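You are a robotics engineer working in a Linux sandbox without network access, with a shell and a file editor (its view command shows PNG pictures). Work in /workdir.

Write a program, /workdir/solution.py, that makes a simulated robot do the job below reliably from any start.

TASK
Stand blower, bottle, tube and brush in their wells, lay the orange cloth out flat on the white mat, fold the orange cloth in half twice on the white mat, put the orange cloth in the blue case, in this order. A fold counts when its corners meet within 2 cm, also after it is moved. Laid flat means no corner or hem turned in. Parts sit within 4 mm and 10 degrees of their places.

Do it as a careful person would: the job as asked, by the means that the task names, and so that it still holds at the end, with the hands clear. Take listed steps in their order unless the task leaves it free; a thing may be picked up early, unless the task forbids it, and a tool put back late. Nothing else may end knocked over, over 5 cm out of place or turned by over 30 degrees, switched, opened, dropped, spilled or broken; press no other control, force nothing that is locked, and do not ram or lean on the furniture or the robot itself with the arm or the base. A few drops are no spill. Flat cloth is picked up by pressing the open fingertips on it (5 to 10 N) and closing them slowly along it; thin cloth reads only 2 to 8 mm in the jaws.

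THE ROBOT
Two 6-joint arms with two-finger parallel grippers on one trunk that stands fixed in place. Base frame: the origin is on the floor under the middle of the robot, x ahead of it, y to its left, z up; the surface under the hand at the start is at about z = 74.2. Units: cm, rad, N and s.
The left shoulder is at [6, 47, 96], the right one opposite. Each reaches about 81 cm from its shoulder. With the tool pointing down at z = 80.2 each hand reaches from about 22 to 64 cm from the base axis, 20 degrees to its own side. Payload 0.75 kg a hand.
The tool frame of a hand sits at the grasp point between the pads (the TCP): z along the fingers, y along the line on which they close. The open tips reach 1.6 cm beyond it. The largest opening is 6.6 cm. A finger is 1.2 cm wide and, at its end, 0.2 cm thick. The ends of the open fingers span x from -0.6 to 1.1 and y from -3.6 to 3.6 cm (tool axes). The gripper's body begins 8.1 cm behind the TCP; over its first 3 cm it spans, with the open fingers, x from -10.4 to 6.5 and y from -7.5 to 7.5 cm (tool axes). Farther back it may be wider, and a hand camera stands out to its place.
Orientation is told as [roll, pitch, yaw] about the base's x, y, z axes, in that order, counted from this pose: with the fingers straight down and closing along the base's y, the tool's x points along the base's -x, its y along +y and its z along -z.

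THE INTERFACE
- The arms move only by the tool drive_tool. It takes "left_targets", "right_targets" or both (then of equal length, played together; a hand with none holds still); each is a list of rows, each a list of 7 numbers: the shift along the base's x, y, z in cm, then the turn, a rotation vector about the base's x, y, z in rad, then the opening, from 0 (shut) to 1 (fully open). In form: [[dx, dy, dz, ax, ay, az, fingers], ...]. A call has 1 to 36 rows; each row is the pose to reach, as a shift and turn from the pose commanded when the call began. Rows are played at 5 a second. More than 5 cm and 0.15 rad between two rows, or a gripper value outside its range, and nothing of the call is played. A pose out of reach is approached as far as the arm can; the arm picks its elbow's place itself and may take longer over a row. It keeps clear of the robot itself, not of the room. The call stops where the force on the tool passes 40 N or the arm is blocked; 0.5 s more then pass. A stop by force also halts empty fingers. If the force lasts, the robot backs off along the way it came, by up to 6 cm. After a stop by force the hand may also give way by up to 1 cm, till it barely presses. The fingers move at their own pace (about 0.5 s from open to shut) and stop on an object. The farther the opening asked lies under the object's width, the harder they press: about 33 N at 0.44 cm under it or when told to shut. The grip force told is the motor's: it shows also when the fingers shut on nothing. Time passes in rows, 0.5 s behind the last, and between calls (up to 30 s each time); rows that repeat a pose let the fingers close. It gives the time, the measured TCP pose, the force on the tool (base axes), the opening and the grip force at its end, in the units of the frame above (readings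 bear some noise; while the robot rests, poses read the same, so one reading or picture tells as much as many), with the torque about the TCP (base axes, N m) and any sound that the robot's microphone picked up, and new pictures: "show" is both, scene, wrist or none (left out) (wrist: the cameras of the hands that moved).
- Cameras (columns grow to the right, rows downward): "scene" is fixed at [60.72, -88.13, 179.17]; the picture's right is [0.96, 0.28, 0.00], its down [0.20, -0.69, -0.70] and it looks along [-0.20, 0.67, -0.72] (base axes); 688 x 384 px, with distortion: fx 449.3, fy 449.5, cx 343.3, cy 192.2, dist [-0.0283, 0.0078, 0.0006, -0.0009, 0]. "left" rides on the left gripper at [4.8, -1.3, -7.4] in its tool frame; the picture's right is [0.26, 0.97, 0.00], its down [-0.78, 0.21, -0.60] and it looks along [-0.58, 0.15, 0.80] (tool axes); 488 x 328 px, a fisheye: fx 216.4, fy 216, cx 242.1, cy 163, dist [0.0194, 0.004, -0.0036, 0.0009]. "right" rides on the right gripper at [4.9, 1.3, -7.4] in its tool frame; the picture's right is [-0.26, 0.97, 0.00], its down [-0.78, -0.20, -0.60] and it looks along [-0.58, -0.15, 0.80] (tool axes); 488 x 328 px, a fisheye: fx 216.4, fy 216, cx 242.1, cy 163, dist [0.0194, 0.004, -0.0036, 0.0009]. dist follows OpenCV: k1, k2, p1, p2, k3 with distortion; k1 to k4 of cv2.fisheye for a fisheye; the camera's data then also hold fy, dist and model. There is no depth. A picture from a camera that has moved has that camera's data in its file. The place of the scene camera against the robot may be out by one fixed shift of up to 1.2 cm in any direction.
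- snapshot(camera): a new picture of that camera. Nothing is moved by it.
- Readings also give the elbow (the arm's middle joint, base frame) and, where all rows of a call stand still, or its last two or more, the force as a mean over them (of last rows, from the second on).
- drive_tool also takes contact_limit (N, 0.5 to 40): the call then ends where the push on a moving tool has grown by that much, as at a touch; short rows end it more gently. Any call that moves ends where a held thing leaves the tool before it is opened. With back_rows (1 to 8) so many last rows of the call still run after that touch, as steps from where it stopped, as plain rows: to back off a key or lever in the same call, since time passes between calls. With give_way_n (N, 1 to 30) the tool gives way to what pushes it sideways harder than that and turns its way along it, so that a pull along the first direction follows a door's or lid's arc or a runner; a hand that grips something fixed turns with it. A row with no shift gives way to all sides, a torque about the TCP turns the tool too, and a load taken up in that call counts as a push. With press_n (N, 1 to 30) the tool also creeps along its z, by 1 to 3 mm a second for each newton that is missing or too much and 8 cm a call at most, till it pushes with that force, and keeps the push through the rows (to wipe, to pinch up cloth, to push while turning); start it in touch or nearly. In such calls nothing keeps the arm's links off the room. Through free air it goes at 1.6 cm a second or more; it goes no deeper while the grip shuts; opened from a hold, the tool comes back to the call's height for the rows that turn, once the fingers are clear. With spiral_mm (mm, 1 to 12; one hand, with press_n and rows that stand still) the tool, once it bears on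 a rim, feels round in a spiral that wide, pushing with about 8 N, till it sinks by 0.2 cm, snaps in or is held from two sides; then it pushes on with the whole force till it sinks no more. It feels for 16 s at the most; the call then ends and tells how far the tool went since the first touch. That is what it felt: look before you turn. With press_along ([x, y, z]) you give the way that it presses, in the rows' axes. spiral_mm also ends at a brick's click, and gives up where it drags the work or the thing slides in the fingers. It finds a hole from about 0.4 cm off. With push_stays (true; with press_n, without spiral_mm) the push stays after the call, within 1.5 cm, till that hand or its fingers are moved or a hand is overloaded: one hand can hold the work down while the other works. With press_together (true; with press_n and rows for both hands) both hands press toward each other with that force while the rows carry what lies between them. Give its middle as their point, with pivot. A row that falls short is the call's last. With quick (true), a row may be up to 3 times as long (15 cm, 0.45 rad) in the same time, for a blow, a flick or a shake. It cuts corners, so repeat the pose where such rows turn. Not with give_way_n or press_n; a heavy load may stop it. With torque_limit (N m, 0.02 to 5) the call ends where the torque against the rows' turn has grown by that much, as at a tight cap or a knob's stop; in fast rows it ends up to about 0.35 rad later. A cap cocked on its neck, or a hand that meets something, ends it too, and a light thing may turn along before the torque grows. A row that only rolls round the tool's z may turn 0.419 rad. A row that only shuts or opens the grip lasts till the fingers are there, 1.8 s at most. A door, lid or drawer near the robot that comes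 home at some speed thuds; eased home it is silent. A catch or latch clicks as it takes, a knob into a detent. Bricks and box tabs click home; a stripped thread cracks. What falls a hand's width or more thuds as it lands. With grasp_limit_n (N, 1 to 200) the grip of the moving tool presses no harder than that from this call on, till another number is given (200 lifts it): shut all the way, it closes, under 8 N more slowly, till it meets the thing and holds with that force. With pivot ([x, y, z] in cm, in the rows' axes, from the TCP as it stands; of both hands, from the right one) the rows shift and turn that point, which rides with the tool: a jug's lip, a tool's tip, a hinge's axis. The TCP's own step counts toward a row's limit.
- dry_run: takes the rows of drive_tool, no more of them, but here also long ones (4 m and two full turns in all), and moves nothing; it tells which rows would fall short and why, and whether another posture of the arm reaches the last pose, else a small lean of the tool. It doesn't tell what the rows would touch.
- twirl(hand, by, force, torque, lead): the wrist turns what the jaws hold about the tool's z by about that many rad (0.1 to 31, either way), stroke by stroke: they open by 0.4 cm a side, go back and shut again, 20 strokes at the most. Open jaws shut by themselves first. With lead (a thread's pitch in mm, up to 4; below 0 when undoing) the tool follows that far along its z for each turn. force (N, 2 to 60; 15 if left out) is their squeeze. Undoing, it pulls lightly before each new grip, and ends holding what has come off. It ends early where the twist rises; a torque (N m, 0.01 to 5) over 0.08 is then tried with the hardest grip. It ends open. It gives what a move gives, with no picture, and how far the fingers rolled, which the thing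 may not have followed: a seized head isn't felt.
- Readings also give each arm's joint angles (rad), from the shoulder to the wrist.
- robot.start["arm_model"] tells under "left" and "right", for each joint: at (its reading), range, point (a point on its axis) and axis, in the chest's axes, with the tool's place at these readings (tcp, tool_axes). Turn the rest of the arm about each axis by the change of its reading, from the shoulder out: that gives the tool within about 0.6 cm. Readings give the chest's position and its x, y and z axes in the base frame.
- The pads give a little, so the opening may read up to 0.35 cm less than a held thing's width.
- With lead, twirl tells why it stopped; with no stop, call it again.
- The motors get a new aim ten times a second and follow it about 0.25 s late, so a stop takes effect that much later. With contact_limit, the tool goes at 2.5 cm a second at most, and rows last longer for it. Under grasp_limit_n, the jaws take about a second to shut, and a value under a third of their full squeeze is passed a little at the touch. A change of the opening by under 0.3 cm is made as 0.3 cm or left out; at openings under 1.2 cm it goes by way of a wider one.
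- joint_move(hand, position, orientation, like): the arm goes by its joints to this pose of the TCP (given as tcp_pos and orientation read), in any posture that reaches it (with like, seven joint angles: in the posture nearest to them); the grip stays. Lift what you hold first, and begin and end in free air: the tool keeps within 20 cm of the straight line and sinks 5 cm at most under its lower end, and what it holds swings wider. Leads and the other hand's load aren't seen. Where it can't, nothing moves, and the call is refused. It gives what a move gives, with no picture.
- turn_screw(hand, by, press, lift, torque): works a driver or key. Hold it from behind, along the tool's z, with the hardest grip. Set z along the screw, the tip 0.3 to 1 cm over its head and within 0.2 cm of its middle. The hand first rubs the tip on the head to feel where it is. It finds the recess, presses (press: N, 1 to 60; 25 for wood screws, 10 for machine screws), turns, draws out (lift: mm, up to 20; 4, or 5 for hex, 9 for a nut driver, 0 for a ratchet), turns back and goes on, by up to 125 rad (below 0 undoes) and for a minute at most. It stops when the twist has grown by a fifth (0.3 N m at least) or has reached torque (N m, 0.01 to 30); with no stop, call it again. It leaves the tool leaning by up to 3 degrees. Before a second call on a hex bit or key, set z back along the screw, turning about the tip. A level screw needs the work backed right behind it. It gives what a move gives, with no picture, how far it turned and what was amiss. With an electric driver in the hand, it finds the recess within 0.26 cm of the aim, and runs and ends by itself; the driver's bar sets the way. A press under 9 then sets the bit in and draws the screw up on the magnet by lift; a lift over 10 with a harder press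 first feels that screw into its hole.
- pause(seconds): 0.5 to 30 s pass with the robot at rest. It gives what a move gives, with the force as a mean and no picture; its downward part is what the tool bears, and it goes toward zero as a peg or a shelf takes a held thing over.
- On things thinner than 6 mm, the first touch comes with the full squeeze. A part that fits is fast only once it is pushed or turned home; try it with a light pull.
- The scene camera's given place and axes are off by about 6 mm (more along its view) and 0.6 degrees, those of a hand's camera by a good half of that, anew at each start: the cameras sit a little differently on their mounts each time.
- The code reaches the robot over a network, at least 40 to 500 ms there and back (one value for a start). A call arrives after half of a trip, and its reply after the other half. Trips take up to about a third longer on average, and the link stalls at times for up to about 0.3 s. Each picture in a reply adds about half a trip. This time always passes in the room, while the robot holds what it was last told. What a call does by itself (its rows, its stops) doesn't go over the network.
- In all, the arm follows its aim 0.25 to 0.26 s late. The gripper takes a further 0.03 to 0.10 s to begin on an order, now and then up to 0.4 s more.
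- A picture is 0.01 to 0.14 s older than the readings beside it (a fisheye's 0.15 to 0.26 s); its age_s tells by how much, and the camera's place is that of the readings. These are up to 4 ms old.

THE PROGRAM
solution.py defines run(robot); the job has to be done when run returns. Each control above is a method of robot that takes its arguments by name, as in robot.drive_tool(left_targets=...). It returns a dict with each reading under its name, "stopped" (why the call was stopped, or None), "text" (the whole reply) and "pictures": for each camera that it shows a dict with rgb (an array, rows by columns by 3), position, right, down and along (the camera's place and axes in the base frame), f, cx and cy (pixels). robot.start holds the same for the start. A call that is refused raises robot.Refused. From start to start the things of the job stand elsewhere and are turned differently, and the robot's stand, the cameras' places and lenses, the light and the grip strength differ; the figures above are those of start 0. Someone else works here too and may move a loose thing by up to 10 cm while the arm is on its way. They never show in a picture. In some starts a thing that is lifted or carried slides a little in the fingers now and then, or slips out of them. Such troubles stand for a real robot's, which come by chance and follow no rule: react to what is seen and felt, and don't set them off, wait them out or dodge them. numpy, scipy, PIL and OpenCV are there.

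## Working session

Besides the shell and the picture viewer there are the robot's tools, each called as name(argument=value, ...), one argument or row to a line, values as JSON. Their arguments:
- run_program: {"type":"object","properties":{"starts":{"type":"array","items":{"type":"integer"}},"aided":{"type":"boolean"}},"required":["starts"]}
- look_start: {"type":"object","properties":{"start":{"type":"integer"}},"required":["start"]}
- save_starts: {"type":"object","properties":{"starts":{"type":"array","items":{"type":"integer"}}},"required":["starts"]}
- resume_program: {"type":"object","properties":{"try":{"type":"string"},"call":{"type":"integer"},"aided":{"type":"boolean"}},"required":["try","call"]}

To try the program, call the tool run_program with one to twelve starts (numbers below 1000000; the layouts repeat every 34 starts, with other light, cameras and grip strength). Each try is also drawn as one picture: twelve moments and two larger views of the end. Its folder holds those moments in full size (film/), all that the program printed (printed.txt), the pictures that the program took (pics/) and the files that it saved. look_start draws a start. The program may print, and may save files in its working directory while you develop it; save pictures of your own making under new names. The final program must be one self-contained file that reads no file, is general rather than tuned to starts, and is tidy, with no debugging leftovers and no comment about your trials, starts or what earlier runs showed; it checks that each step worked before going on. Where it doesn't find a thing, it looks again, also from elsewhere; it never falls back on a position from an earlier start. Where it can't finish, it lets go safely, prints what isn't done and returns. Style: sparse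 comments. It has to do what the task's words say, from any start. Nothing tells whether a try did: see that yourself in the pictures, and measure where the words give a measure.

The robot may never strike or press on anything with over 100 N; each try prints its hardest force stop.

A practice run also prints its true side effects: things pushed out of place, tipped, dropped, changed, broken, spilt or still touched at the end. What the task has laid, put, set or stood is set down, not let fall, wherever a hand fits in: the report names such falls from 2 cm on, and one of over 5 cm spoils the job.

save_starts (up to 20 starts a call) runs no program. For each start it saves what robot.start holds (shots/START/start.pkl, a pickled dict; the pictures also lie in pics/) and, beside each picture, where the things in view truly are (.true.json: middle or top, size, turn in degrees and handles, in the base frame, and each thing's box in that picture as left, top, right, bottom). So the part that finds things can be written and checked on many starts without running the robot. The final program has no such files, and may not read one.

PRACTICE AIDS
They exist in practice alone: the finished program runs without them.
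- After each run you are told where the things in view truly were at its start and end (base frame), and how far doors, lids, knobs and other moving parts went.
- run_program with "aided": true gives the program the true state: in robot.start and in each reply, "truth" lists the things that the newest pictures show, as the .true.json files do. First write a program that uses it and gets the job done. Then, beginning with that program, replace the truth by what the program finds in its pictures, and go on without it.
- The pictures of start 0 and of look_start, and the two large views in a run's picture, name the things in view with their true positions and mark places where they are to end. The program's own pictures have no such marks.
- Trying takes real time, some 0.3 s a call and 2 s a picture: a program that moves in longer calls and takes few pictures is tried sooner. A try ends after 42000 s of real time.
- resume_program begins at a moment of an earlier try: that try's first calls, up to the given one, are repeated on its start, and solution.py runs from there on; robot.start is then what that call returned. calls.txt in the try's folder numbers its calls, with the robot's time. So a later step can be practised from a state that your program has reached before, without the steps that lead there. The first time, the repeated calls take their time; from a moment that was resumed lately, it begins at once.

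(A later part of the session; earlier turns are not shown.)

View /workdir/v/a.png

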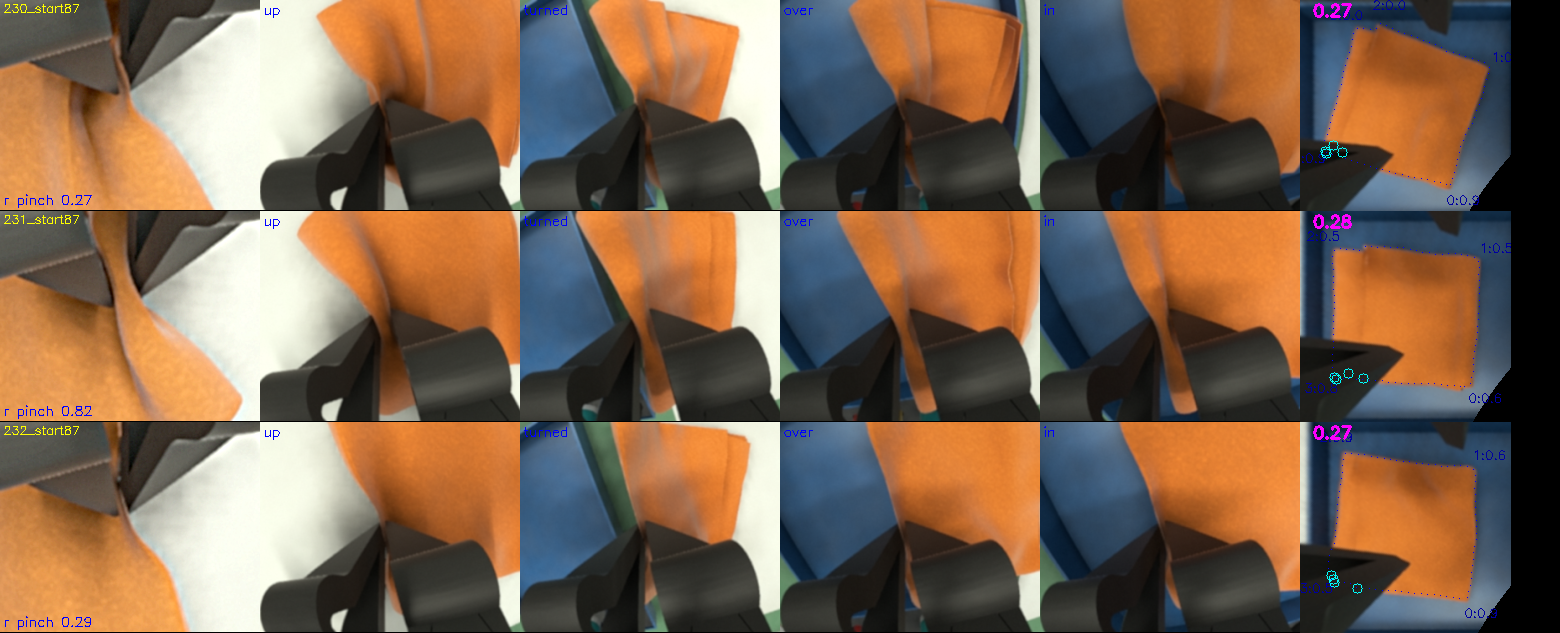

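```bash
cd /workdir; cat > e83.py <<'E'
def under(point,b,pitch,w,roll=0):
    S=attitude(b,pitch,roll-np.pi/2); return point-S@(TIP-[0,w/2,0]),S
def finish(c):
    tell(c,'STOWED'); c.cloth_at=c.case.point(0,0,Case.FLOOR)
    o=c.see_cloth(27); SNAPS.extend([draw_note(NOTES[-1],k,210,12,o) for k in (0,)]); sheet(SNAPS,'sheet.png',6); log('  sides',o.sides(),*o.dents(),o.area,c.in_case(o))
def ridge(c,o,ins=.8,at=7.,press=8,w=5,high=8,low=.8):
    L,R=c.arms; nr,fr,fl,nl=corners_of(o); across=unit(nl-nr); way=np.cross(across,UP); B=bearing(across)-np.pi
    g=Grip(nr+at*across+ins*way,B,w); 
    if not c.can_take(R,g): B+=np.pi; g=Grip(nr+at*across+ins*way,B,w); assert c.can_take(R,g)
    c.wary=False; c.hover({R:g}); c.pinch({R:g},press,200); tell(c,'pinch'); near(c,'pinch',R)
    P=at_height(R.tip,MAT_Z); K=c.case; X,Y=K.R.T[:2]; x0,y0=K.local(P)[:2]; E=B+np.pi/2
    c.draw({R:[(P+3*UP,B)]},step=1); tell(c,'up'); wide(c,'up',R)
    pt=lambda x,y,z: K.point(x,y,Case.FLOOR+z)
    c.draw({R:[(pt(x0-5,y0-1,3),B+.3),(pt(-1,y0-5,3),B+.8),(pt(-2,y0-11,4),B+1.3),(pt(-1,15,high),E)]},step=1.2); tell(c,'turned'); wide(c,'turned',R)
    c.draw({R:[(pt(0,y,z),E) for y,z in ((6,high),(0,5.5))]},step=1.2); tell(c,'over'); wide(c,'over',R)
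    c.draw({R:[(pt(0,y,z),E) for y,z in ((-5,3),(-7,low))]},step=1); tell(c,'in'); wide(c,'in',R)
    c.unpinch({R:g}); finish(c)
def face(c,o,flap=2.6,ins=1.4,lean=.6,lift=4.4,gate=.6,deep=2.2,d0=2.8,b0=.3,p0=.85,r0=.7,pitch=.8,w=5.5,z=.3,at=7.3,high=7,diag=0):
    L,R=c.arms; nr,fr,fl,nl=corners_of(o); along=unit(fr-nr); inw=np.cross(UP,along); B=bearing(inw)
    wr=flap+1; g=Grip(nr+ins*along+(flap-wr/2)*inw,B,wr,wr/2*inw,lean*along,.06); assert c.can_take(L,g)
    def U(s,d,z,w=w,k=0):
        S=attitude(B+k*b0,pitch+k*(p0-pitch),np.pi/2-k*r0); return nr+s*along+d*inw+z*UP-S@(TIP+[0,w/2,0]),S
    log('  gaps',[(hand_gap(p,w,c.obstacles()),c.room(p),R.reaches(p),arms_gap({R:p,L:(g.pose[0]+lift*UP,g.pose[1])})) for p in (U(ins+gate,d0,z,k=1),U(at,deep,z))])
    c.wary=False; c.move({L:[L.raised(g.pose,10)],R:[U(10,-2,14)]},{R:w/6.6},step=3); c.pinch({L:g},5,200); tell(c,'pinch')
    p,S=L.pose
    c.move({L:[(p+lift*UP+.8*along+.3*inw,S)],R:[U(ins+gate+1.5,-2,5,k=1)]},step=1.5); near(c,"before",R); tell(c,"up")
    c.go(R,U(ins+gate+.5,-.5,z+.7,k=1),U(ins+gate,d0,z,k=1),step=.8); near(c,'in',R)
    c.go(R,U(at,deep,z),step=.8); c.go(L,(p+1.5*UP,S),step=1); near(c,'slid',R); tell(c,'slid')
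    c.follow({R:[U(at,deep,z+.5*(1-s),s*w) for s in np.linspace(1,0,7)[1:]]},{R:0.},rest=3,grasp_limit_n=200); tell(c,'shut')
    c.fingers({L:.5},grasp_limit_n=200); c.lift_off([L]); c.park(L); tell(c,'free'); wide(c,'free',R)
    K=c.case; X,Y=K.R.T[:2]; x0,y0=K.local(R.tip)[:2]
    def W(x,y,z,yaw=0,w=0,p=pitch):
        S=attitude(K.yaw+np.pi/2+yaw,p,np.pi/2); return K.point(x,y,Case.FLOOR+z)-S@(TIP+[0,w/2,0]),S
    c.go(R,W(x0-2,y0-1,2),W(0,y0-7,3),W(-1,15,high),step=1.2); tell(c,'turned')
    c.go(R,W(0,6,high),W(0,2,5.5),step=1.2); tell(c,'over'); wide(c,'over',R)
    c.go(R,W(0,-3,3,p=.65),W(0,-5,.5,p=.55),step=1); tell(c,'in')
    c.follow({R:[W(0,-5,.5,w=s*2,p=.55) for s in (.35,.7,1)]},{R:2/6.6},grasp_limit_n=200)
    c.go(R,W(0,-8.2,.6,w=2,p=.3),W(0,-8.5,7,w=2,p=.3),step=1); finish(c)
def run(robot):
    e=Exp(robot,'/workdir/runs/116_start87/packed'); V.update(popq()); log('SEEN 0 VARIANT',V)
    def body(c):
        c.outline=o=Outline([c.look(a) for a in c.arms],c.mat.point(4,-3))
        globals()[V.pop('m')](c,o,**V)
    record(e.c,robot,body)
E
./build.sh e83.py; cat > t26.py <<'E'
from lib import *
c=restore(Job,None,'runs/116_start87/packed'); L,R=c.arms
along=np.array([1.,0,0]); inw=np.array([0,1.,0])
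for nr in ([40,-3.2,74.2],[40,5,74.2],[34,-3,74.2]):
  nr=np.array(nr)
  for fl in (0,np.pi):
    g=Grip(nr+1.4*along+.8*inw,np.pi/2+fl,3.6,1.8*inw,.6*along,.06); print(nr,fl,c.can_take(L,g))
    if g.pose is None: continue
    lp=(g.pose[0]+4.4*UP+2*inw,g.pose[1])
    for sg in (1,-1):
      for (s,b,p,r) in ((2,.3,.85,.7),(2,.6,.85,.7),(7.3,0,.8,0),(7.3,.35,.8,0)):
        S=attitude(np.pi/2+b,p,sg*np.pi/2-r); P=nr+s*along+2.5*inw+.3*UP-S@(TIP+[0,sg*2.75,0]),S
        q=R.inverse(*P)
        print('   ',sg,s,b,'y',S[:,1].round(1),'cam',S[:,0].round(1),round(hand_gap(P,5.5,c.obstacles()),1),round(c.room(P),1),R.reaches(P),round(arms_gap({L:lp,R:P}),1),q if q is None else q.round(1))
print(R.limits)
E
python3 t26.py
```

```text
[40.  -3.2 74.2] 0 True
    1 2 0.3 y [-0.5 -0.7 -0.6] cam [ 0.9 -0.2 -0.5] 0.5 -0.3 True -0.6 [ 0.7  1.   1.2  1.1  0.9 -2.8]
    1 2 0.6 y [-0.2 -0.8 -0.6] cam [ 0.9  0.1 -0.5] -1.1 1.2 False 1.3 None
    1 7.3 0 y [-0.  -0.7 -0.7] cam [ 1. -0. -0.] 0.3 3.9 False 1.0 None
    1 7.3 0.35 y [ 0.2 -0.7 -0.7] cam [ 0.9  0.3 -0. ] -0.7 2.4 False 4.2 None
    -1 2 0.3 y [0.5 0.7 0.6] cam [-0.9  0.2  0.5] -2.7 -2.5 True 1.6 [0.6 1.  1.2 1.1 0.9 0.4]
    -1 2 0.6 y [0.2 0.8 0.6] cam [-0.9 -0.1  0.5] -1.1 -1.0 False 1.8 None
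    -1 7.3 0 y [-0.   0.7  0.7] cam [-1.  0. -0.] 0.3 3.9 True 2.7 [ 0.7  1.   1.2  1.1  0.7 -0.1]
    -1 7.3 0.35 y [-0.2  0.7  0.7] cam [-0.9 -0.3 -0. ] -0.7 2.4 True 4.6 [ 0.6  1.1  0.9  0.9  1.1 -0.2]
[40.  -3.2 74.2] 3.141592653589793 True
    1 2 0.3 y [-0.5 -0.7 -0.6] cam [ 0.9 -0.2 -0.5] 0.5 -0.3 True -0.2 [ 0.7  1.   1.2  1.1  0.9 -2.8]
    1 2 0.6 y [-0.2 -0.8 -0.6] cam [ 0.9  0.1 -0.5] -1.1 1.2 False 1.7 None
    1 7.3 0 y [-0.  -0.7 -0.7] cam [ 1. -0. -0.] 0.3 3.9 False 1.2 None
    1 7.3 0.35 y [ 0.2 -0.7 -0.7] cam [ 0.9  0.3 -0. ] -0.7 2.4 False 4.6 None
    -1 2 0.3 y [0.5 0.7 0.6] cam [-0.9  0.2  0.5] -2.7 -2.5 True 1.9 [0.6 1.  1.2 1.1 0.9 0.4]
    -1 2 0.6 y [0.2 0.8 0.6] cam [-0.9 -0.1  0.5] -1.1 -1.0 False 2.1 None
    -1 7.3 0 y [-0.   0.7  0.7] cam [-1.  0. -0.] 0.3 3.9 True 3.0 [ 0.7  1.   1.2  1.1  0.7 -0.1]
    -1 7.3 0.35 y [-0.2  0.7  0.7] cam [-0.9 -0.3 -0. ] -0.7 2.4 True 5.0 [ 0.6  1.1  0.9  0.9  1.1 -0.2]
[40.   5.  74.2] 0 True
    1 2 0.3 y [-0.5 -0.7 -0.6] cam [ 0.9 -0.2 -0.5] 2.8 1.2 False -0.6 None
    1 2 0.6 y [-0.2 -0.8 -0.6] cam [ 0.9  0.1 -0.5] -0.2 1.2 False 1.3 None
    1 7.3 0 y [-0.  -0.7 -0.7] cam [ 1. -0. -0.] 1.6 3.9 False 1.0 None
    1 7.3 0.35 y [ 0.2 -0.7 -0.7] cam [ 0.9  0.3 -0. ] 2.0 3.9 False 4.2 None
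    -1 2 0.3 y [0.5 0.7 0.6] cam [-0.9  0.2  0.5] 2.8 -1.0 False 1.6 None
    -1 2 0.6 y [0.2 0.8 0.6] cam [-0.9 -0.1  0.5] -0.2 -1.0 False 1.8 None
    -1 7.3 0 y [-0.   0.7  0.7] cam [-1.  0. -0.] 1.6 3.9 False 2.7 None
    -1 7.3 0.35 y [-0.2  0.7  0.7] cam [-0.9 -0.3 -0. ] 2.0 3.9 False 4.6 None
[40.   5.  74.2] 3.141592653589793 True
    1 2 0.3 y [-0.5 -0.7 -0.6] cam [ 0.9 -0.2 -0.5] 2.8 1.2 False -0.2 None
    1 2 0.6 y [-0.2 -0.8 -0.6] cam [ 0.9  0.1 -0.5] -0.2 1.2 False 1.7 None
    1 7.3 0 y [-0.  -0.7 -0.7] cam [ 1. -0. -0.] 1.6 3.9 False 1.2 None
    1 7.3 0.35 y [ 0.2 -0.7 -0.7] cam [ 0.9  0.3 -0. ] 2.0 3.9 False 4.6 None
    -1 2 0.3 y [0.5 0.7 0.6] cam [-0.9  0.2  0.5] 2.8 -1.0 False 1.9 None
    -1 2 0.6 y [0.2 0.8 0.6] cam [-0.9 -0.1  0.5] -0.2 -1.0 False 2.1 None
    -1 7.3 0 y [-0.   0.7  0.7] cam [-1.  0. -0.] 1.6 3.9 False 3.0 None
    -1 7.3 0.35 y [-0.2  0.7  0.7] cam [-0.9 -0.3 -0. ] 2.0 3.9 False 5.0 None
[34.  -3.  74.2] 0 True
    1 2 0.3 y [-0.5 -0.7 -0.6] cam [ 0.9 -0.2 -0.5] 5.6 -0.3 True -0.6 [ 0.7  0.9  1.5  1.2  0.8 -2.9]
    1 2 0.6 y [-0.2 -0.8 -0.6] cam [ 0.9  0.1 -0.5] 0.9 1.2 True 1.3 [ 0.7  1.   1.2  1.   1.1 -2.9]
    1 7.3 0 y [-0.  -0.7 -0.7] cam [ 1. -0. -0.] 3.2 3.9 False 1.0 None
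    1 7.3 0.35 y [ 0.2 -0.7 -0.7] cam [ 0.9  0.3 -0. ] -0.8 2.4 False 4.2 None
    -1 2 0.3 y [0.5 0.7 0.6] cam [-0.9  0.2  0.5] 1.2 -2.5 True 1.6 [0.7 0.9 1.4 1.2 0.8 0.2]
    -1 2 0.6 y [0.2 0.8 0.6] cam [-0.9 -0.1  0.5] 0.2 -1.0 True 1.8 [0.7 1.  1.2 1.  1.1 0.2]
    -1 7.3 0 y [-0.   0.7  0.7] cam [-1.  0. -0.] 1.0 3.9 True 2.7 [ 0.7  0.8  1.5  1.3  0.6 -0.3]
    -1 7.3 0.35 y [-0.2  0.7  0.7] cam [-0.9 -0.3 -0. ] -0.8 2.4 True 4.6 [ 0.7  0.9  1.2  1.   0.9 -0.3]
[34.  -3.  74.2] 3.141592653589793 False
    1 2 0.3 y [-0.5 -0.7 -0.6] cam [ 0.9 -0.2 -0.5] 5.6 -0.3 True -0.2 [ 0.7  0.9  1.5  1.2  0.8 -2.9]
    1 2 0.6 y [-0.2 -0.8 -0.6] cam [ 0.9  0.1 -0.5] 0.9 1.2 True 1.7 [ 0.7  1.   1.2  1.   1.1 -2.9]
    1 7.3 0 y [-0.  -0.7 -0.7] cam [ 1. -0. -0.] 3.2 3.9 False 1.2 None
    1 7.3 0.35 y [ 0.2 -0.7 -0.7] cam [ 0.9  0.3 -0. ] -0.8 2.4 False 4.6 None
    -1 2 0.3 y [0.5 0.7 0.6] cam [-0.9  0.2  0.5] 1.2 -2.5 True 1.9 [0.7 0.9 1.4 1.2 0.8 0.2]
    -1 2 0.6 y [0.2 0.8 0.6] cam [-0.9 -0.1  0.5] 0.2 -1.0 True 2.1 [0.7 1.  1.2 1.  1.1 0.2]
    -1 7.3 0 y [-0.   0.7  0.7] cam [-1.  0. -0.] 1.0 3.9 True 3.0 [ 0.7  0.8  1.5  1.3  0.6 -0.3]
    -1 7.3 0.35 y [-0.2  0.7  0.7] cam [-0.9 -0.3 -0. ] -0.8 2.4 True 5.0 [ 0.7  0.9  1.2  1.   0.9 -0.3]
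[[-3.05  3.05]
 [-1.82  1.22]
 [ 0.03  3.11]
 [-3.05  3.05]
 [-1.83  2.2 ]
 [-3.05  3.05]]
```

```bash
cd /workdir; python3 - <<'E'
s=open('e83.py').read()
a=s.index("def face("); b=s.index("def run(")
s=s[:a]+'''def carry(c,b,pitch=.8,high=7.5,pe=.5):
    R=c.right; K=c.case; x0,y0=K.local(R.tip)[:2]
    def W(x,y,z,yaw=np.pi/2,w=0,p=pitch): return under(K.point(x,y,Case.FLOOR+z),K.yaw+b+yaw,p,w)
    c.go(R,W(x0-4,y0-1,2,.3),W(0,y0-5,3,.8),W(-2,y0-11,4,1.3),W(-1,15,high),step=1.2); tell(c,'turned'); wide(c,'turned',R)
    c.go(R,W(0,6,high),W(0,2,5.5),step=1.2); tell(c,'over')
    c.go(R,W(0,-3,3,p=.65),W(0,-5,.5,p=pe),step=1); tell(c,'in')
    c.follow({R:[W(0,-5,.5,w=s*2,p=pe) for s in (.35,.7,1)]},{R:2/6.6},grasp_limit_n=200)
    c.go(R,W(0,-8.2,.6,w=2,p=.3),W(0,-8.5,7,w=2,p=.3),step=1); finish(c)
def slice(c,o,pin=10,b=.2,pitch=.9,w=3.5,path=((1,-.4),(11,1.2),(7.3,2.2)),press=2):
    L,R=c.arms; nr,fr,fl,nl=corners_of(o); across=unit(nl-nr); way=np.cross(across,UP); B=bearing(way)
    def U(s,d,z=0,w=w): return under(nr+s*across+d*way+z*UP,B+b,pitch,w)
    g=Grip(nr+8*across+pin*way,B+np.pi/4,0.,lean=-.5*across); assert c.can_take(L,g)
    log('  gaps',[(hand_gap(p,w,c.obstacles()),c.room(p),R.reaches(p),arms_gap({R:p,L:g.pose})) for p in (U(*q) for q in path)])
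    c.wary=False; c.move({L:[L.raised(g.pose,10)],R:[U(*path[0],14)]},{R:w/6.6},step=3); c.touch_down({L:g},5)
    c.go(R,U(*path[0],2.5)); c.go(R,U(*path[0],.5),step=1); c.land([R],press); near(c,'down',R)
    for p,q in zip(path,path[1:]):
        z=(R.tip-R.pose[1]@[0,w/2,0])[2]-MAT_Z
        c.follow({R:[U(*x,z) for x in np.linspace(p,q,int(norm(np.subtract(q,p))/.6)+2)[1:]]},press_n=press,press_along=[0,0,-1]); near(c,'slid',R); tell(c,'slid'); log('   z',z)
    c.follow({R:[U(*path[-1],.3+.5*(1-s),s*w) for s in np.linspace(1,0,7)[1:]]},{R:0.},rest=3,grasp_limit_n=200); tell(c,'pinch'); near(c,'shut',R)
    c.lift_off([L]); c.park(L); carry(c,b)
'''+s[b:]
open('e83.py','w').write(s)
E
./build.sh e83.py; echo '[{"m":"slice"},{"m":"ridge"},{"m":"ridge","ins":1.6,"w":6}]' > queue.json
```

```text
(no output)
```

resume_program(
  try="229_start87",
  call=424,
  aided=true,
)

```text
start 87: the program ran to its end; ended at 665 s after 2 calls; force stops 0; side effects: none; picture: runs/233_start87/film.png
truly, at the start (base frame, cm): black air blower middle [51.4, 39.2, 79.4], turned -174.0 degrees; white spray bottle middle [42.5, 44.8, 79.1], turned 87.0 degrees; yellow swab tube middle [43.1, 33.6, 78.2], turned -69.0 degrees; red keyboard brush middle [61.8, 29.5, 78.6], turned -78.0 degrees; orange cloth middle [31.5, 41.8, 76.1], its own corners [[27.1, 40.1, 74.1], [35.9, 37.2, 74.1], [32.4, 35.3, 82.7], [29.9, 56.0, 74.3]], 22% lying open; white mat top [43.5, 6.0, 74.2], turned -90.0 degrees; blue case top [37.0, -27.5, 74.4], turned -90.0 degrees; blue case middle [40.2, -27.5, 75.5], turned -90.0 degrees
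truly, at the end (base frame, cm): black air blower middle [51.6, -19.5, 79.8], turned 100.0 degrees; white spray bottle middle [51.5, -25.9, 79.5], turned 16.0 degrees; yellow swab tube middle [51.6, -31.3, 78.6], turned -112.0 degrees; red keyboard brush middle [51.6, -36.1, 79.0], turned -122.0 degrees; orange cloth middle [47.5, 4.0, 74.6], its own corners [[54.4, 11.0, 74.3], [54.5, 10.8, 74.4], [54.8, 10.5, 74.6], [54.2, 11.0, 75.3]], 26% lying open; white mat top [43.5, 6.0, 74.2], turned -90.0 degrees; blue case top [37.0, -27.5, 74.4], turned -90.0 degrees; blue case middle [40.2, -27.5, 75.5], turned -90.0 degrees
FAILED OutOfReach('the right hand cannot reach [40. -3. 91.]')
```

resume_program(
  try="229_start87",
  call=424,
  aided=true,
)

```text
start 87: the program ran to its end; ended at 684 s after 13 calls; force stops 0; side effects: ck cloth is still touched; picture: runs/234_start87/film.png
truly, at the start (base frame, cm): black air blower middle [51.4, 39.2, 79.4], turned -174.0 degrees; white spray bottle middle [42.5, 44.8, 79.1], turned 87.0 degrees; yellow swab tube middle [43.1, 33.6, 78.2], turned -69.0 degrees; red keyboard brush middle [61.8, 29.5, 78.6], turned -78.0 degrees; orange cloth middle [31.5, 41.8, 76.1], its own corners [[27.1, 40.1, 74.1], [35.9, 37.2, 74.1], [32.4, 35.3, 82.7], [29.9, 56.0, 74.3]], 22% lying open; white mat top [43.5, 6.0, 74.2], turned -90.0 degrees; blue case top [37.0, -27.5, 74.4], turned -90.0 degrees; blue case middle [40.2, -27.5, 75.5], turned -90.0 degrees
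truly, at the end (base frame, cm): black air blower middle [51.6, -19.5, 79.8], turned 100.0 degrees; white spray bottle middle [51.5, -25.9, 79.5], turned 16.0 degrees; yellow swab tube middle [51.6, -31.3, 78.6], turned -112.0 degrees; red keyboard brush middle [51.6, -36.1, 79.0], turned -122.0 degrees; orange cloth middle [46.8, 3.9, 74.9], its own corners [[53.0, 11.5, 74.3], [53.1, 11.3, 74.4], [53.5, 11.1, 74.5], [51.7, 11.2, 75.0]], 24% lying open; white mat top [43.5, 6.0, 74.2], turned -90.0 degrees; blue case top [37.0, -27.5, 74.4], turned -90.0 degrees; blue case middle [40.2, -27.5, 75.5], turned -90.0 degrees
FAILED OutOfReach('the right hand cannot reach [36. -3. 79.]')
```

resume_program(
  try="229_start87",
  call=424,
  aided=true,
)

```text
start 87: the program ran to its end; ended at 691 s after 13 calls; force stops 0; side effects: ck cloth is still touched; picture: runs/235_start87/film.png
truly, at the start (base frame, cm): black air blower middle [51.4, 39.2, 79.4], turned -174.0 degrees; white spray bottle middle [42.5, 44.8, 79.1], turned 87.0 degrees; yellow swab tube middle [43.1, 33.6, 78.2], turned -69.0 degrees; red keyboard brush middle [61.8, 29.5, 78.6], turned -78.0 degrees; orange cloth middle [31.5, 41.8, 76.1], its own corners [[27.1, 40.1, 74.1], [35.9, 37.2, 74.1], [32.4, 35.3, 82.7], [29.9, 56.0, 74.3]], 22% lying open; white mat top [43.5, 6.0, 74.2], turned -90.0 degrees; blue case top [37.0, -27.5, 74.4], turned -90.0 degrees; blue case middle [40.2, -27.5, 75.5], turned -90.0 degrees
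truly, at the end (base frame, cm): black air blower middle [51.6, -19.5, 79.8], turned 100.0 degrees; white spray bottle middle [51.5, -25.9, 79.5], turned 16.0 degrees; yellow swab tube middle [51.6, -31.3, 78.6], turned -112.0 degrees; red keyboard brush middle [51.6, -36.1, 79.0], turned -122.0 degrees; orange cloth middle [46.2, 4.6, 75.2], its own corners [[52.3, 12.1, 74.3], [52.5, 11.9, 74.5], [53.1, 11.6, 74.5], [50.2, 11.7, 74.8]], 22% lying open; white mat top [43.5, 6.0, 74.2], turned -90.0 degrees; blue case top [37.0, -27.5, 74.4], turned -90.0 degrees; blue case middle [40.2, -27.5, 75.5], turned -90.0 degrees
FAILED OutOfReach('the right hand cannot reach [36. -3. 79.]')
```

```bash
cd /workdir; G='VARIANT|gaps|pinch  |turned|  in  |STOWED|sides|STOP|FAILED|NEAR' S=.9 ./show.sh 233 234 235 | sed -E 's/ L \(.*//; s/np.float64//g'
```

```text
== runs/233_start87
SEEN 0 VARIANT {'m': 'slice'}
  gaps [((9.0), (0.2254869618674178), False, (11.316205181836215)), ((9.0), (1.7254869618674178), False, (5.575016603235868)), ((9.0), (1.7254869618674178), False, (5.750054639867807))]
FAILED 664.3 llow(paths, grips, rest, **options)
== runs/234_start87
SEEN 0 VARIANT {'m': 'ridge'}
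  pinch    0:(10.4 5.3 0.1) 1:(10.5 5.1 0.2) 2:(10.9 4.8 0.3) 3:(9.1 5.1 0.8) max 1.9 [6.6, 0.19] R (-2.7 -2.1 0.4)
FAILED 684.3 llow(paths, grips, rest, **options)
== runs/235_start87
SEEN 0 VARIANT {'m': 'ridge', 'ins': 1.6, 'w': 6}
  pinch    0:(10.3 5.7 0.1) 1:(10.5 5.5 0.3) 2:(11.0 5.1 0.3) 3:(8.8 5.5 0.8) max 2.3 [6.6, 0.42] R (-1.7 -2.1 0.5)
FAILED 690.9 llow(paths, grips, rest, **options)
```

View /workdir/v/a.png

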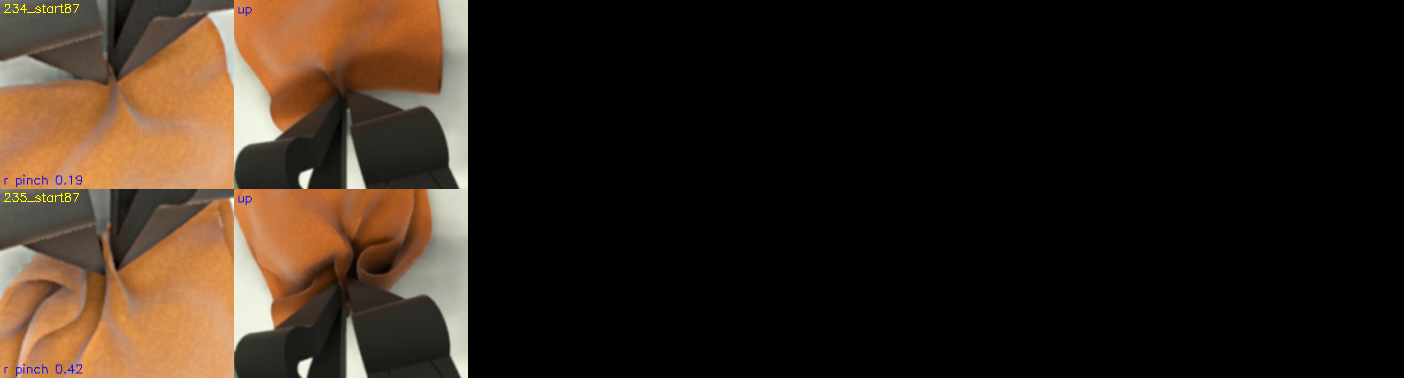

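```bash
cd /workdir; cat > t26.py <<'E'
from lib import *
exec(open('e83.py').read())
c=restore(Job,None,'runs/116_start87/packed'); L,R=c.arms
for p in ([41,8],[41,4],[41,-2],[41,-8],[35,4],[35,-4],[35,-10],[47,0]):
  for pitch in (.8,.9):
    out=[]
    for b in (0,.2,.4,.6,1.3,1.57):
        P=under(np.r_[p,74.2],b,pitch,3.5); q=R.inverse(*P)
        out.append(f'{b}:'+('--' if q is None else '%.1f/%.1f/%.1f'%(q[3],q[4],q[5])))
    print(p,pitch,*out)
E
python3 t26.py
```

```text
[41, 8] 0.8 0:-- 0.2:-- 0.4:-- 0.6:-1.0/0.4/2.9 1.3:1.1/0.3/0.2 1.57:1.1/0.6/0.1
[41, 8] 0.9 0:-- 0.2:-- 0.4:-- 0.6:-- 1.3:1.7/0.3/-0.3 1.57:1.3/0.6/-0.2
[41, 4] 0.8 0:-- 0.2:-- 0.4:-- 0.6:-- 1.3:1.4/0.3/-0.1 1.57:1.2/0.6/-0.2
[41, 4] 0.9 0:-- 0.2:-- 0.4:-- 0.6:-- 1.3:1.9/0.4/-0.6 1.57:1.5/0.6/-0.4
[41, -2] 0.8 0:-- 0.2:-- 0.4:-- 0.6:-- 1.3:1.7/0.4/-0.5 1.57:1.4/0.6/-0.4
[41, -2] 0.9 0:-- 0.2:-- 0.4:-- 0.6:-- 1.3:2.0/0.5/-0.9 1.57:1.6/0.6/-0.6
[41, -8] 0.8 0:-- 0.2:-- 0.4:-- 0.6:-- 1.3:1.9/0.4/-0.8 1.57:1.4/0.6/-0.6
[41, -8] 0.9 0:-- 0.2:-- 0.4:-- 0.6:-- 1.3:2.1/0.6/-1.0 1.57:1.6/0.7/-0.8
[35, 4] 0.8 0:-- 0.2:-- 0.4:-- 0.6:-- 1.3:1.9/0.2/-0.5 1.57:1.4/0.5/-0.3
[35, 4] 0.9 0:-- 0.2:-- 0.4:-- 0.6:-- 1.3:2.3/0.3/-1.0 1.57:1.7/0.5/-0.6
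[35, -4] 0.8 0:-- 0.2:-- 0.4:-- 0.6:-- 1.3:2.2/0.4/-1.0 1.57:1.7/0.5/-0.7
[35, -4] 0.9 0:-- 0.2:-- 0.4:-- 0.6:-- 1.3:2.4/0.5/-1.2 1.57:1.9/0.6/-0.9
[35, -10] 0.8 0:-- 0.2:-- 0.4:-- 0.6:-- 1.3:2.2/0.5/-1.1 1.57:1.7/0.6/-0.9
[35, -10] 0.9 0:-- 0.2:-- 0.4:-- 0.6:-- 1.3:2.4/0.6/-1.3 1.57:1.9/0.7/-1.1
[47, 0] 0.8 0:-- 0.2:-- 0.4:-- 0.6:-- 1.3:1.3/0.4/-0.1 1.57:1.1/0.7/-0.1
[47, 0] 0.9 0:-- 0.2:-- 0.4:-- 0.6:-- 1.3:1.6/0.5/-0.5 1.57:1.3/0.7/-0.4
```

```bash
cd /workdir; python3 - <<'E'
s=open('e83.py').read()
s=s.replace("S=attitude(b,pitch,roll-np.pi/2); return point-S@(TIP-[0,w/2,0]),S","S=attitude(b,pitch,np.pi/2-roll); return point-S@(TIP+[0,w/2,0]),S")
a=s.index("def carry("); b=s.index("def slice(")
s=s[:a]+'''def carry(c,b,pitch=.8,high=7.5,pe=0):
    R=c.right; K=c.case; x0,y0=K.local(R.tip)[:2]; Y=K.R[:,1]
    def W(x,y,z,yaw=np.pi/2,w=0,p=pe): return under(K.point(x,y,Case.FLOOR+z),K.yaw+yaw,p,w)
    c.go(R,W(x0-4,y0-1,2,.3+b,p=.6),W(0,y0-5,3,.8+b,p=.3),W(-2,y0-11,4,1.3+b,p=.2),W(-1,15,high,p=.2),step=1.2); tell(c,'turned'); wide(c,'turned',R)
    c.go(R,W(0,6,high),W(0,2,5.5),step=1.2); tell(c,'over')
    c.go(R,W(0,-3,3),W(0,-5,1),step=1); tell(c,'in')
    F=K.point(0,-5,Case.FLOOR+1); h=Grip(F,K.yaw-np.pi/2,3.)
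    c.follow({R:[trail(R,F,h,3*s,-Y) for s in np.linspace(0,1,6)[1:]]},{R:3/6.6},grasp_limit_n=200)
    c.follow({R:[trail(R,F-x*Y+.7*min(x,1)*UP,h,3,-Y) for x in np.linspace(0,2,5)[1:]]})
    c.lift_off([R]); finish(c)
'''+s[b:]
s=s.replace("pitch=.9,w=3.5","pitch=.85,w=4.")
open('e83.py','w').write(s)
E
./build.sh e83.py; echo '[{"m":"slice"},{"m":"slice","b":0.4,"path":[[-1,0],[7.3,2.2]]}]' > queue.json
```

```text
(no output)
```

resume_program(
  try="229_start87",
  call=424,
  aided=true,
)

```text
start 87: the program ran to its end; ended at 726 s after 34 calls; force stops 0; side effects: none; picture: runs/236_start87/film.png
truly, at the start (base frame, cm): black air blower middle [51.4, 39.2, 79.4], turned -174.0 degrees; white spray bottle middle [42.5, 44.8, 79.1], turned 87.0 degrees; yellow swab tube middle [43.1, 33.6, 78.2], turned -69.0 degrees; red keyboard brush middle [61.8, 29.5, 78.6], turned -78.0 degrees; orange cloth middle [31.5, 41.8, 76.1], its own corners [[27.1, 40.1, 74.1], [35.9, 37.2, 74.1], [32.4, 35.3, 82.7], [29.9, 56.0, 74.3]], 22% lying open; white mat top [43.5, 6.0, 74.2], turned -90.0 degrees; blue case top [37.0, -27.5, 74.4], turned -90.0 degrees; blue case middle [40.2, -27.5, 75.5], turned -90.0 degrees
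truly, at the end (base frame, cm): black air blower middle [51.6, -19.5, 79.8], turned 100.0 degrees; white spray bottle middle [51.5, -25.9, 79.5], turned 16.0 degrees; yellow swab tube middle [51.6, -31.3, 78.6], turned -112.0 degrees; red keyboard brush middle [51.6, -36.1, 79.0], turned -122.0 degrees; orange cloth middle [47.3, 4.1, 74.6], its own corners [[54.7, 10.7, 74.3], [54.8, 10.5, 74.4], [55.1, 10.2, 74.5], [53.3, 10.8, 75.0]], 26% lying open; white mat top [43.5, 6.0, 74.2], turned -90.0 degrees; blue case top [37.0, -27.5, 74.4], turned -90.0 degrees; blue case middle [40.2, -27.5, 75.5], turned -90.0 degrees
```

resume_program(
  try="229_start87",
  call=424,
  aided=true,
)

```text
start 87: the program ran to its end; ended at 729 s after 35 calls; force stops 0; side effects: none; picture: runs/237_start87/film.png
truly, at the start (base frame, cm): black air blower middle [51.4, 39.2, 79.4], turned -174.0 degrees; white spray bottle middle [42.5, 44.8, 79.1], turned 87.0 degrees; yellow swab tube middle [43.1, 33.6, 78.2], turned -69.0 degrees; red keyboard brush middle [61.8, 29.5, 78.6], turned -78.0 degrees; orange cloth middle [31.5, 41.8, 76.1], its own corners [[27.1, 40.1, 74.1], [35.9, 37.2, 74.1], [32.4, 35.3, 82.7], [29.9, 56.0, 74.3]], 22% lying open; white mat top [43.5, 6.0, 74.2], turned -90.0 degrees; blue case top [37.0, -27.5, 74.4], turned -90.0 degrees; blue case middle [40.2, -27.5, 75.5], turned -90.0 degrees
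truly, at the end (base frame, cm): black air blower middle [51.6, -19.5, 79.8], turned 100.0 degrees; white spray bottle middle [51.5, -25.9, 79.5], turned 16.0 degrees; yellow swab tube middle [51.6, -31.3, 78.6], turned -112.0 degrees; red keyboard brush middle [51.6, -36.1, 79.0], turned -122.0 degrees; orange cloth middle [37.2, -27.9, 74.9], its own corners [[33.5, -17.5, 74.5], [33.8, -17.4, 74.6], [34.9, -18.6, 74.8], [33.7, -22.4, 75.1]], 28% lying open; white mat top [43.5, 6.0, 74.2], turned -90.0 degrees; blue case top [37.0, -27.5, 74.4], turned -90.0 degrees; blue case middle [40.2, -27.5, 75.5], turned -90.0 degrees
```

```bash
cd /workdir; G='VARIANT|gaps|slid|   z|pinch  |turned|  in  |STOWED|sides|STOP|FAILED|NEAR' S=.9 ./show.sh 236 237 | sed -E 's/ L \(.*//; s/np.float64//g'
```

```text
== runs/236_start87
SEEN 0 VARIANT {'m': 'slice'}
  gaps [((9.0), (0.9235937228440037), True, (10.423179946139618)), ((9.0), (1.8358722114738448), True, (5.023780572637774)), ((9.0), (2.4697942868127143), True, (4.874382954517438))]
  slid     0:(11.2 4.7 0.1) 1:(11.3 4.5 0.2) 2:(11.8 4.0 0.4) 3:(11.1 4.5 0.7) max 1.0 [0.0, 3.88] R (-1.0 1.6 1.6)
   z 3.17
  slid     0:(11.2 4.7 0.1) 1:(11.3 4.5 0.2) 2:(11.7 4.0 0.4) 3:(11.1 4.6 0.7) max 0.9 [0.0, 3.93] R (-0.2 -1.8 2.2)
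   z 3.1
  pinch    0:(11.2 4.7 0.1) 1:(11.3 4.5 0.2) 2:(11.7 4.0 0.4) 3:(11.1 4.6 0.7) max 0.9 [0.0, 0.0] R (-1.2 -2.0 1.0)
  turned   0:(11.2 4.7 0.1) 1:(11.3 4.5 0.2) 2:(11.6 4.2 0.3) 3:(9.8 4.8 0.8) max 2.0 [0.0, 0.0] R (-7.4 -18.6 7.6)
  in       0:(11.2 4.7 0.1) 1:(11.3 4.5 0.2) 2:(11.6 4.2 0.3) 3:(9.8 4.8 0.8) max 2.0 [0.0, 0.0] R (-6.6 -38.5 1.2)
  STOWED   0:(11.2 4.7 0.1) 1:(11.3 4.5 0.2) 2:(11.6 4.2 0.3) 3:(9.8 4.8 0.8) max 2.0 [0.0, 2.99] R (-6.5 -42.0 7.7)
  sides [14.86 14.63 15.09 14.02] [0.28 0.5  0.25 0.42] 0.22 213.37 False
== runs/237_start87
SEEN 0 VARIANT {'m': 'slice', 'b': 0.4, 'path': [[-1, 0], [7.3, 2.2]]}
  gaps [((9.0), (0.9235937228440037), True, (11.872105340846483)), ((9.0), (2.043008427236053), True, (5.0394693985092545))]
  slid     0:(11.1 4.9 0.1) 1:(11.2 4.6 0.2) 2:(11.6 4.2 0.4) 3:(10.9 4.7 1.0) max 1.0 [0.0, 3.93] R (-0.1 -1.6 2.0)
   z 3.09
  pinch    0:(11.1 4.8 0.1) 1:(11.2 4.6 0.2) 2:(11.7 4.2 0.4) 3:(10.9 4.6 0.9) max 1.0 [0.0, 0.2] R (-0.9 -2.2 0.7)
  turned   0:(-9.1 -5.7 0.1) 1:(-8.8 -5.7 0.2) 2:(-8.8 -6.6 0.4) 3:(-10.4 -8.9 0.8) max 3.6 [0.0, 0.19] R (-7.8 -18.5 7.5)
  in       0:(-10.3 -22.6 0.3) 1:(-9.9 -22.5 0.4) 2:(-9.4 -23.3 0.6) 3:(-10.8 -26.8 1.0) max 4.4 [0.0, 0.19] R (-6.6 -38.5 1.1)
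  STOWED   0:(-10.0 -23.5 0.3) 1:(-9.7 -23.4 0.4) 2:(-8.6 -24.6 0.6) 3:(-9.8 -28.4 0.9) max 5.0 [0.0, 3.04] R (-6.5 -42.1 7.7)
  sides [14.68 16.73 15.93 15.57] [0.66 0.45 1.21 0.26] 0.91 244.36 True
```

View /workdir/v/a.png

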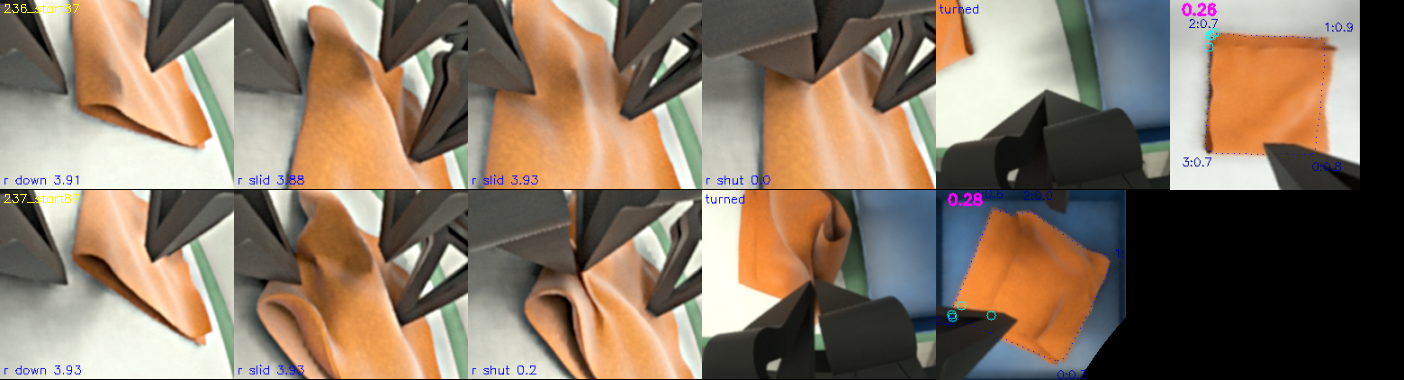

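```bash
cd /workdir; sed -i 's/z=(R.tip-R.pose\[1\]@/z=(R.tip+R.pose[1]@/' e83.py; ./build.sh e83.py; echo '[{"m":"slice"},{"m":"slice","b":0.2,"path":[[7.3,-0.5],[7.3,2.2]]}]' > queue.json
```

```text
(no output)
```

resume_program(
  try="229_start87",
  call=424,
  aided=true,
)

```text
start 87: the program ran to its end; ended at 721 s after 31 calls; force stops 0; side effects: none; picture: runs/238_start87/film.png
truly, at the start (base frame, cm): black air blower middle [51.4, 39.2, 79.4], turned -174.0 degrees; white spray bottle middle [42.5, 44.8, 79.1], turned 87.0 degrees; yellow swab tube middle [43.1, 33.6, 78.2], turned -69.0 degrees; red keyboard brush middle [61.8, 29.5, 78.6], turned -78.0 degrees; orange cloth middle [31.5, 41.8, 76.1], its own corners [[27.1, 40.1, 74.1], [35.9, 37.2, 74.1], [32.4, 35.3, 82.7], [29.9, 56.0, 74.3]], 22% lying open; white mat top [43.5, 6.0, 74.2], turned -90.0 degrees; blue case top [37.0, -27.5, 74.4], turned -90.0 degrees; blue case middle [40.2, -27.5, 75.5], turned -90.0 degrees
truly, at the end (base frame, cm): black air blower middle [51.6, -19.5, 79.8], turned 100.0 degrees; white spray bottle middle [51.5, -25.9, 79.5], turned 16.0 degrees; yellow swab tube middle [51.6, -31.3, 78.6], turned -112.0 degrees; red keyboard brush middle [51.6, -36.1, 79.0], turned -122.0 degrees; orange cloth middle [36.9, -28.4, 74.7], its own corners [[30.4, -20.8, 74.5], [30.7, -20.6, 74.7], [31.2, -20.4, 74.8], [30.8, -21.2, 75.1]], 26% lying open; white mat top [43.5, 6.0, 74.2], turned -90.0 degrees; blue case top [37.0, -27.5, 74.4], turned -90.0 degrees; blue case middle [40.2, -27.5, 75.5], turned -90.0 degrees
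```

resume_program(
  try="229_start87",
  call=424,
  aided=true,
)

```text
start 87: the program ran to its end; ended at 717 s after 29 calls; force stops 0; side effects: none; picture: runs/239_start87/film.png
truly, at the start (base frame, cm): black air blower middle [51.4, 39.2, 79.4], turned -174.0 degrees; white spray bottle middle [42.5, 44.8, 79.1], turned 87.0 degrees; yellow swab tube middle [43.1, 33.6, 78.2], turned -69.0 degrees; red keyboard brush middle [61.8, 29.5, 78.6], turned -78.0 degrees; orange cloth middle [31.5, 41.8, 76.1], its own corners [[27.1, 40.1, 74.1], [35.9, 37.2, 74.1], [32.4, 35.3, 82.7], [29.9, 56.0, 74.3]], 22% lying open; white mat top [43.5, 6.0, 74.2], turned -90.0 degrees; blue case top [37.0, -27.5, 74.4], turned -90.0 degrees; blue case middle [40.2, -27.5, 75.5], turned -90.0 degrees
truly, at the end (base frame, cm): black air blower middle [51.6, -19.5, 79.8], turned 100.0 degrees; white spray bottle middle [51.5, -25.9, 79.5], turned 16.0 degrees; yellow swab tube middle [51.6, -31.3, 78.6], turned -112.0 degrees; red keyboard brush middle [51.6, -36.1, 79.0], turned -122.0 degrees; orange cloth middle [37.6, -28.8, 75.0], its own corners [[30.9, -20.6, 74.5], [31.0, -22.0, 74.7], [31.2, -21.8, 74.8], [31.0, -22.3, 75.1]], 25% lying open; white mat top [43.5, 6.0, 74.2], turned -90.0 degrees; blue case top [37.0, -27.5, 74.4], turned -90.0 degrees; blue case middle [40.2, -27.5, 75.5], turned -90.0 degrees
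```

```bash
cd /workdir; G='VARIANT|slid|   z|pinch  |turned|  in  |STOWED|sides|STOP|FAILED|NEAR' S=.9 ./show.sh 238 239 | sed -E 's/ L \(.*//; s/np.float64//g'
```

```text
== runs/238_start87
SEEN 0 VARIANT {'m': 'slice'}
  slid     0:(11.0 4.9 0.1) 1:(11.1 4.7 0.2) 2:(11.6 4.3 0.4) 3:(10.9 4.8 0.9) max 1.0 [0.0, 3.93] R (-1.1 1.8 1.6)
   z 0.16
  slid     0:(11.0 4.9 0.1) 1:(11.1 4.7 0.2) 2:(11.5 4.3 0.4) 3:(10.9 4.8 0.9) max 0.9 [0.0, 3.89] R (-1.0 -0.2 1.6)
   z 0.11
  pinch    0:(10.8 5.1 0.1) 1:(10.9 4.8 0.2) 2:(11.3 4.5 0.3) 3:(10.5 5.0 0.7) max 1.0 [0.0, 0.87] R (-0.0 -3.1 0.5)
  turned   0:(-14.2 -10.1 0.1) 1:(-14.0 -10.0 0.2) 2:(-13.6 -9.8 0.4) 3:(-14.1 -10.5 0.7) max 0.9 [0.0, 0.71] R (-7.9 -19.2 6.3)
  in       0:(-13.1 -26.7 0.3) 1:(-12.8 -26.5 0.5) 2:(-12.3 -26.3 0.6) 3:(-12.7 -27.0 0.9) max 0.9 [0.0, 0.73] R (-6.6 -38.5 1.2)
  STOWED   0:(-13.1 -26.8 0.3) 1:(-12.8 -26.6 0.5) 2:(-12.3 -26.4 0.6) 3:(-12.7 -27.2 0.9) max 0.9 [0.0, 3.01] R (-6.6 -42.0 7.7)
  sides [14.41 15.53 15.43 14.94] [0.23 0.1  0.91 0.26] 0.16 227.2 True
== runs/239_start87
SEEN 0 VARIANT {'m': 'slice', 'b': 0.2, 'path': [[7.3, -0.5], [7.3, 2.2]]}
  slid     0:(11.0 4.9 0.1) 1:(11.1 4.7 0.2) 2:(11.5 4.3 0.4) 3:(10.8 4.8 1.0) max 1.0 [0.0, 3.93] R (-0.0 -1.9 1.7)
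   z 0.11
  pinch    0:(10.7 5.0 0.1) 1:(10.8 4.8 0.3) 2:(11.0 4.6 0.3) 3:(10.0 5.0 0.8) max 1.2 [0.0, 0.68] R (-0.8 -2.4 0.7)
  turned   0:(-11.1 -9.0 0.1) 1:(-10.9 -9.4 0.3) 2:(-10.6 -9.2 0.3) 3:(-11.3 -10.0 0.7) max 1.2 [0.0, 0.36] R (-7.4 -18.6 7.6)
  in       0:(-12.6 -26.2 0.3) 1:(-12.5 -27.6 0.5) 2:(-12.2 -27.4 0.6) 3:(-12.5 -28.0 0.9) max 1.9 [0.0, 0.36] R (-6.5 -38.1 1.4)
  STOWED   0:(-12.6 -26.6 0.3) 1:(-12.5 -28.0 0.5) 2:(-12.3 -27.8 0.6) 3:(-12.5 -28.3 0.9) max 1.8 [0.0, 3.03] R (-6.5 -42.1 7.7)
  sides [15.59 15.38 15.02 14.96] [0.08 0.96 0.38 0.4 ] 0.24 229.96 True
```

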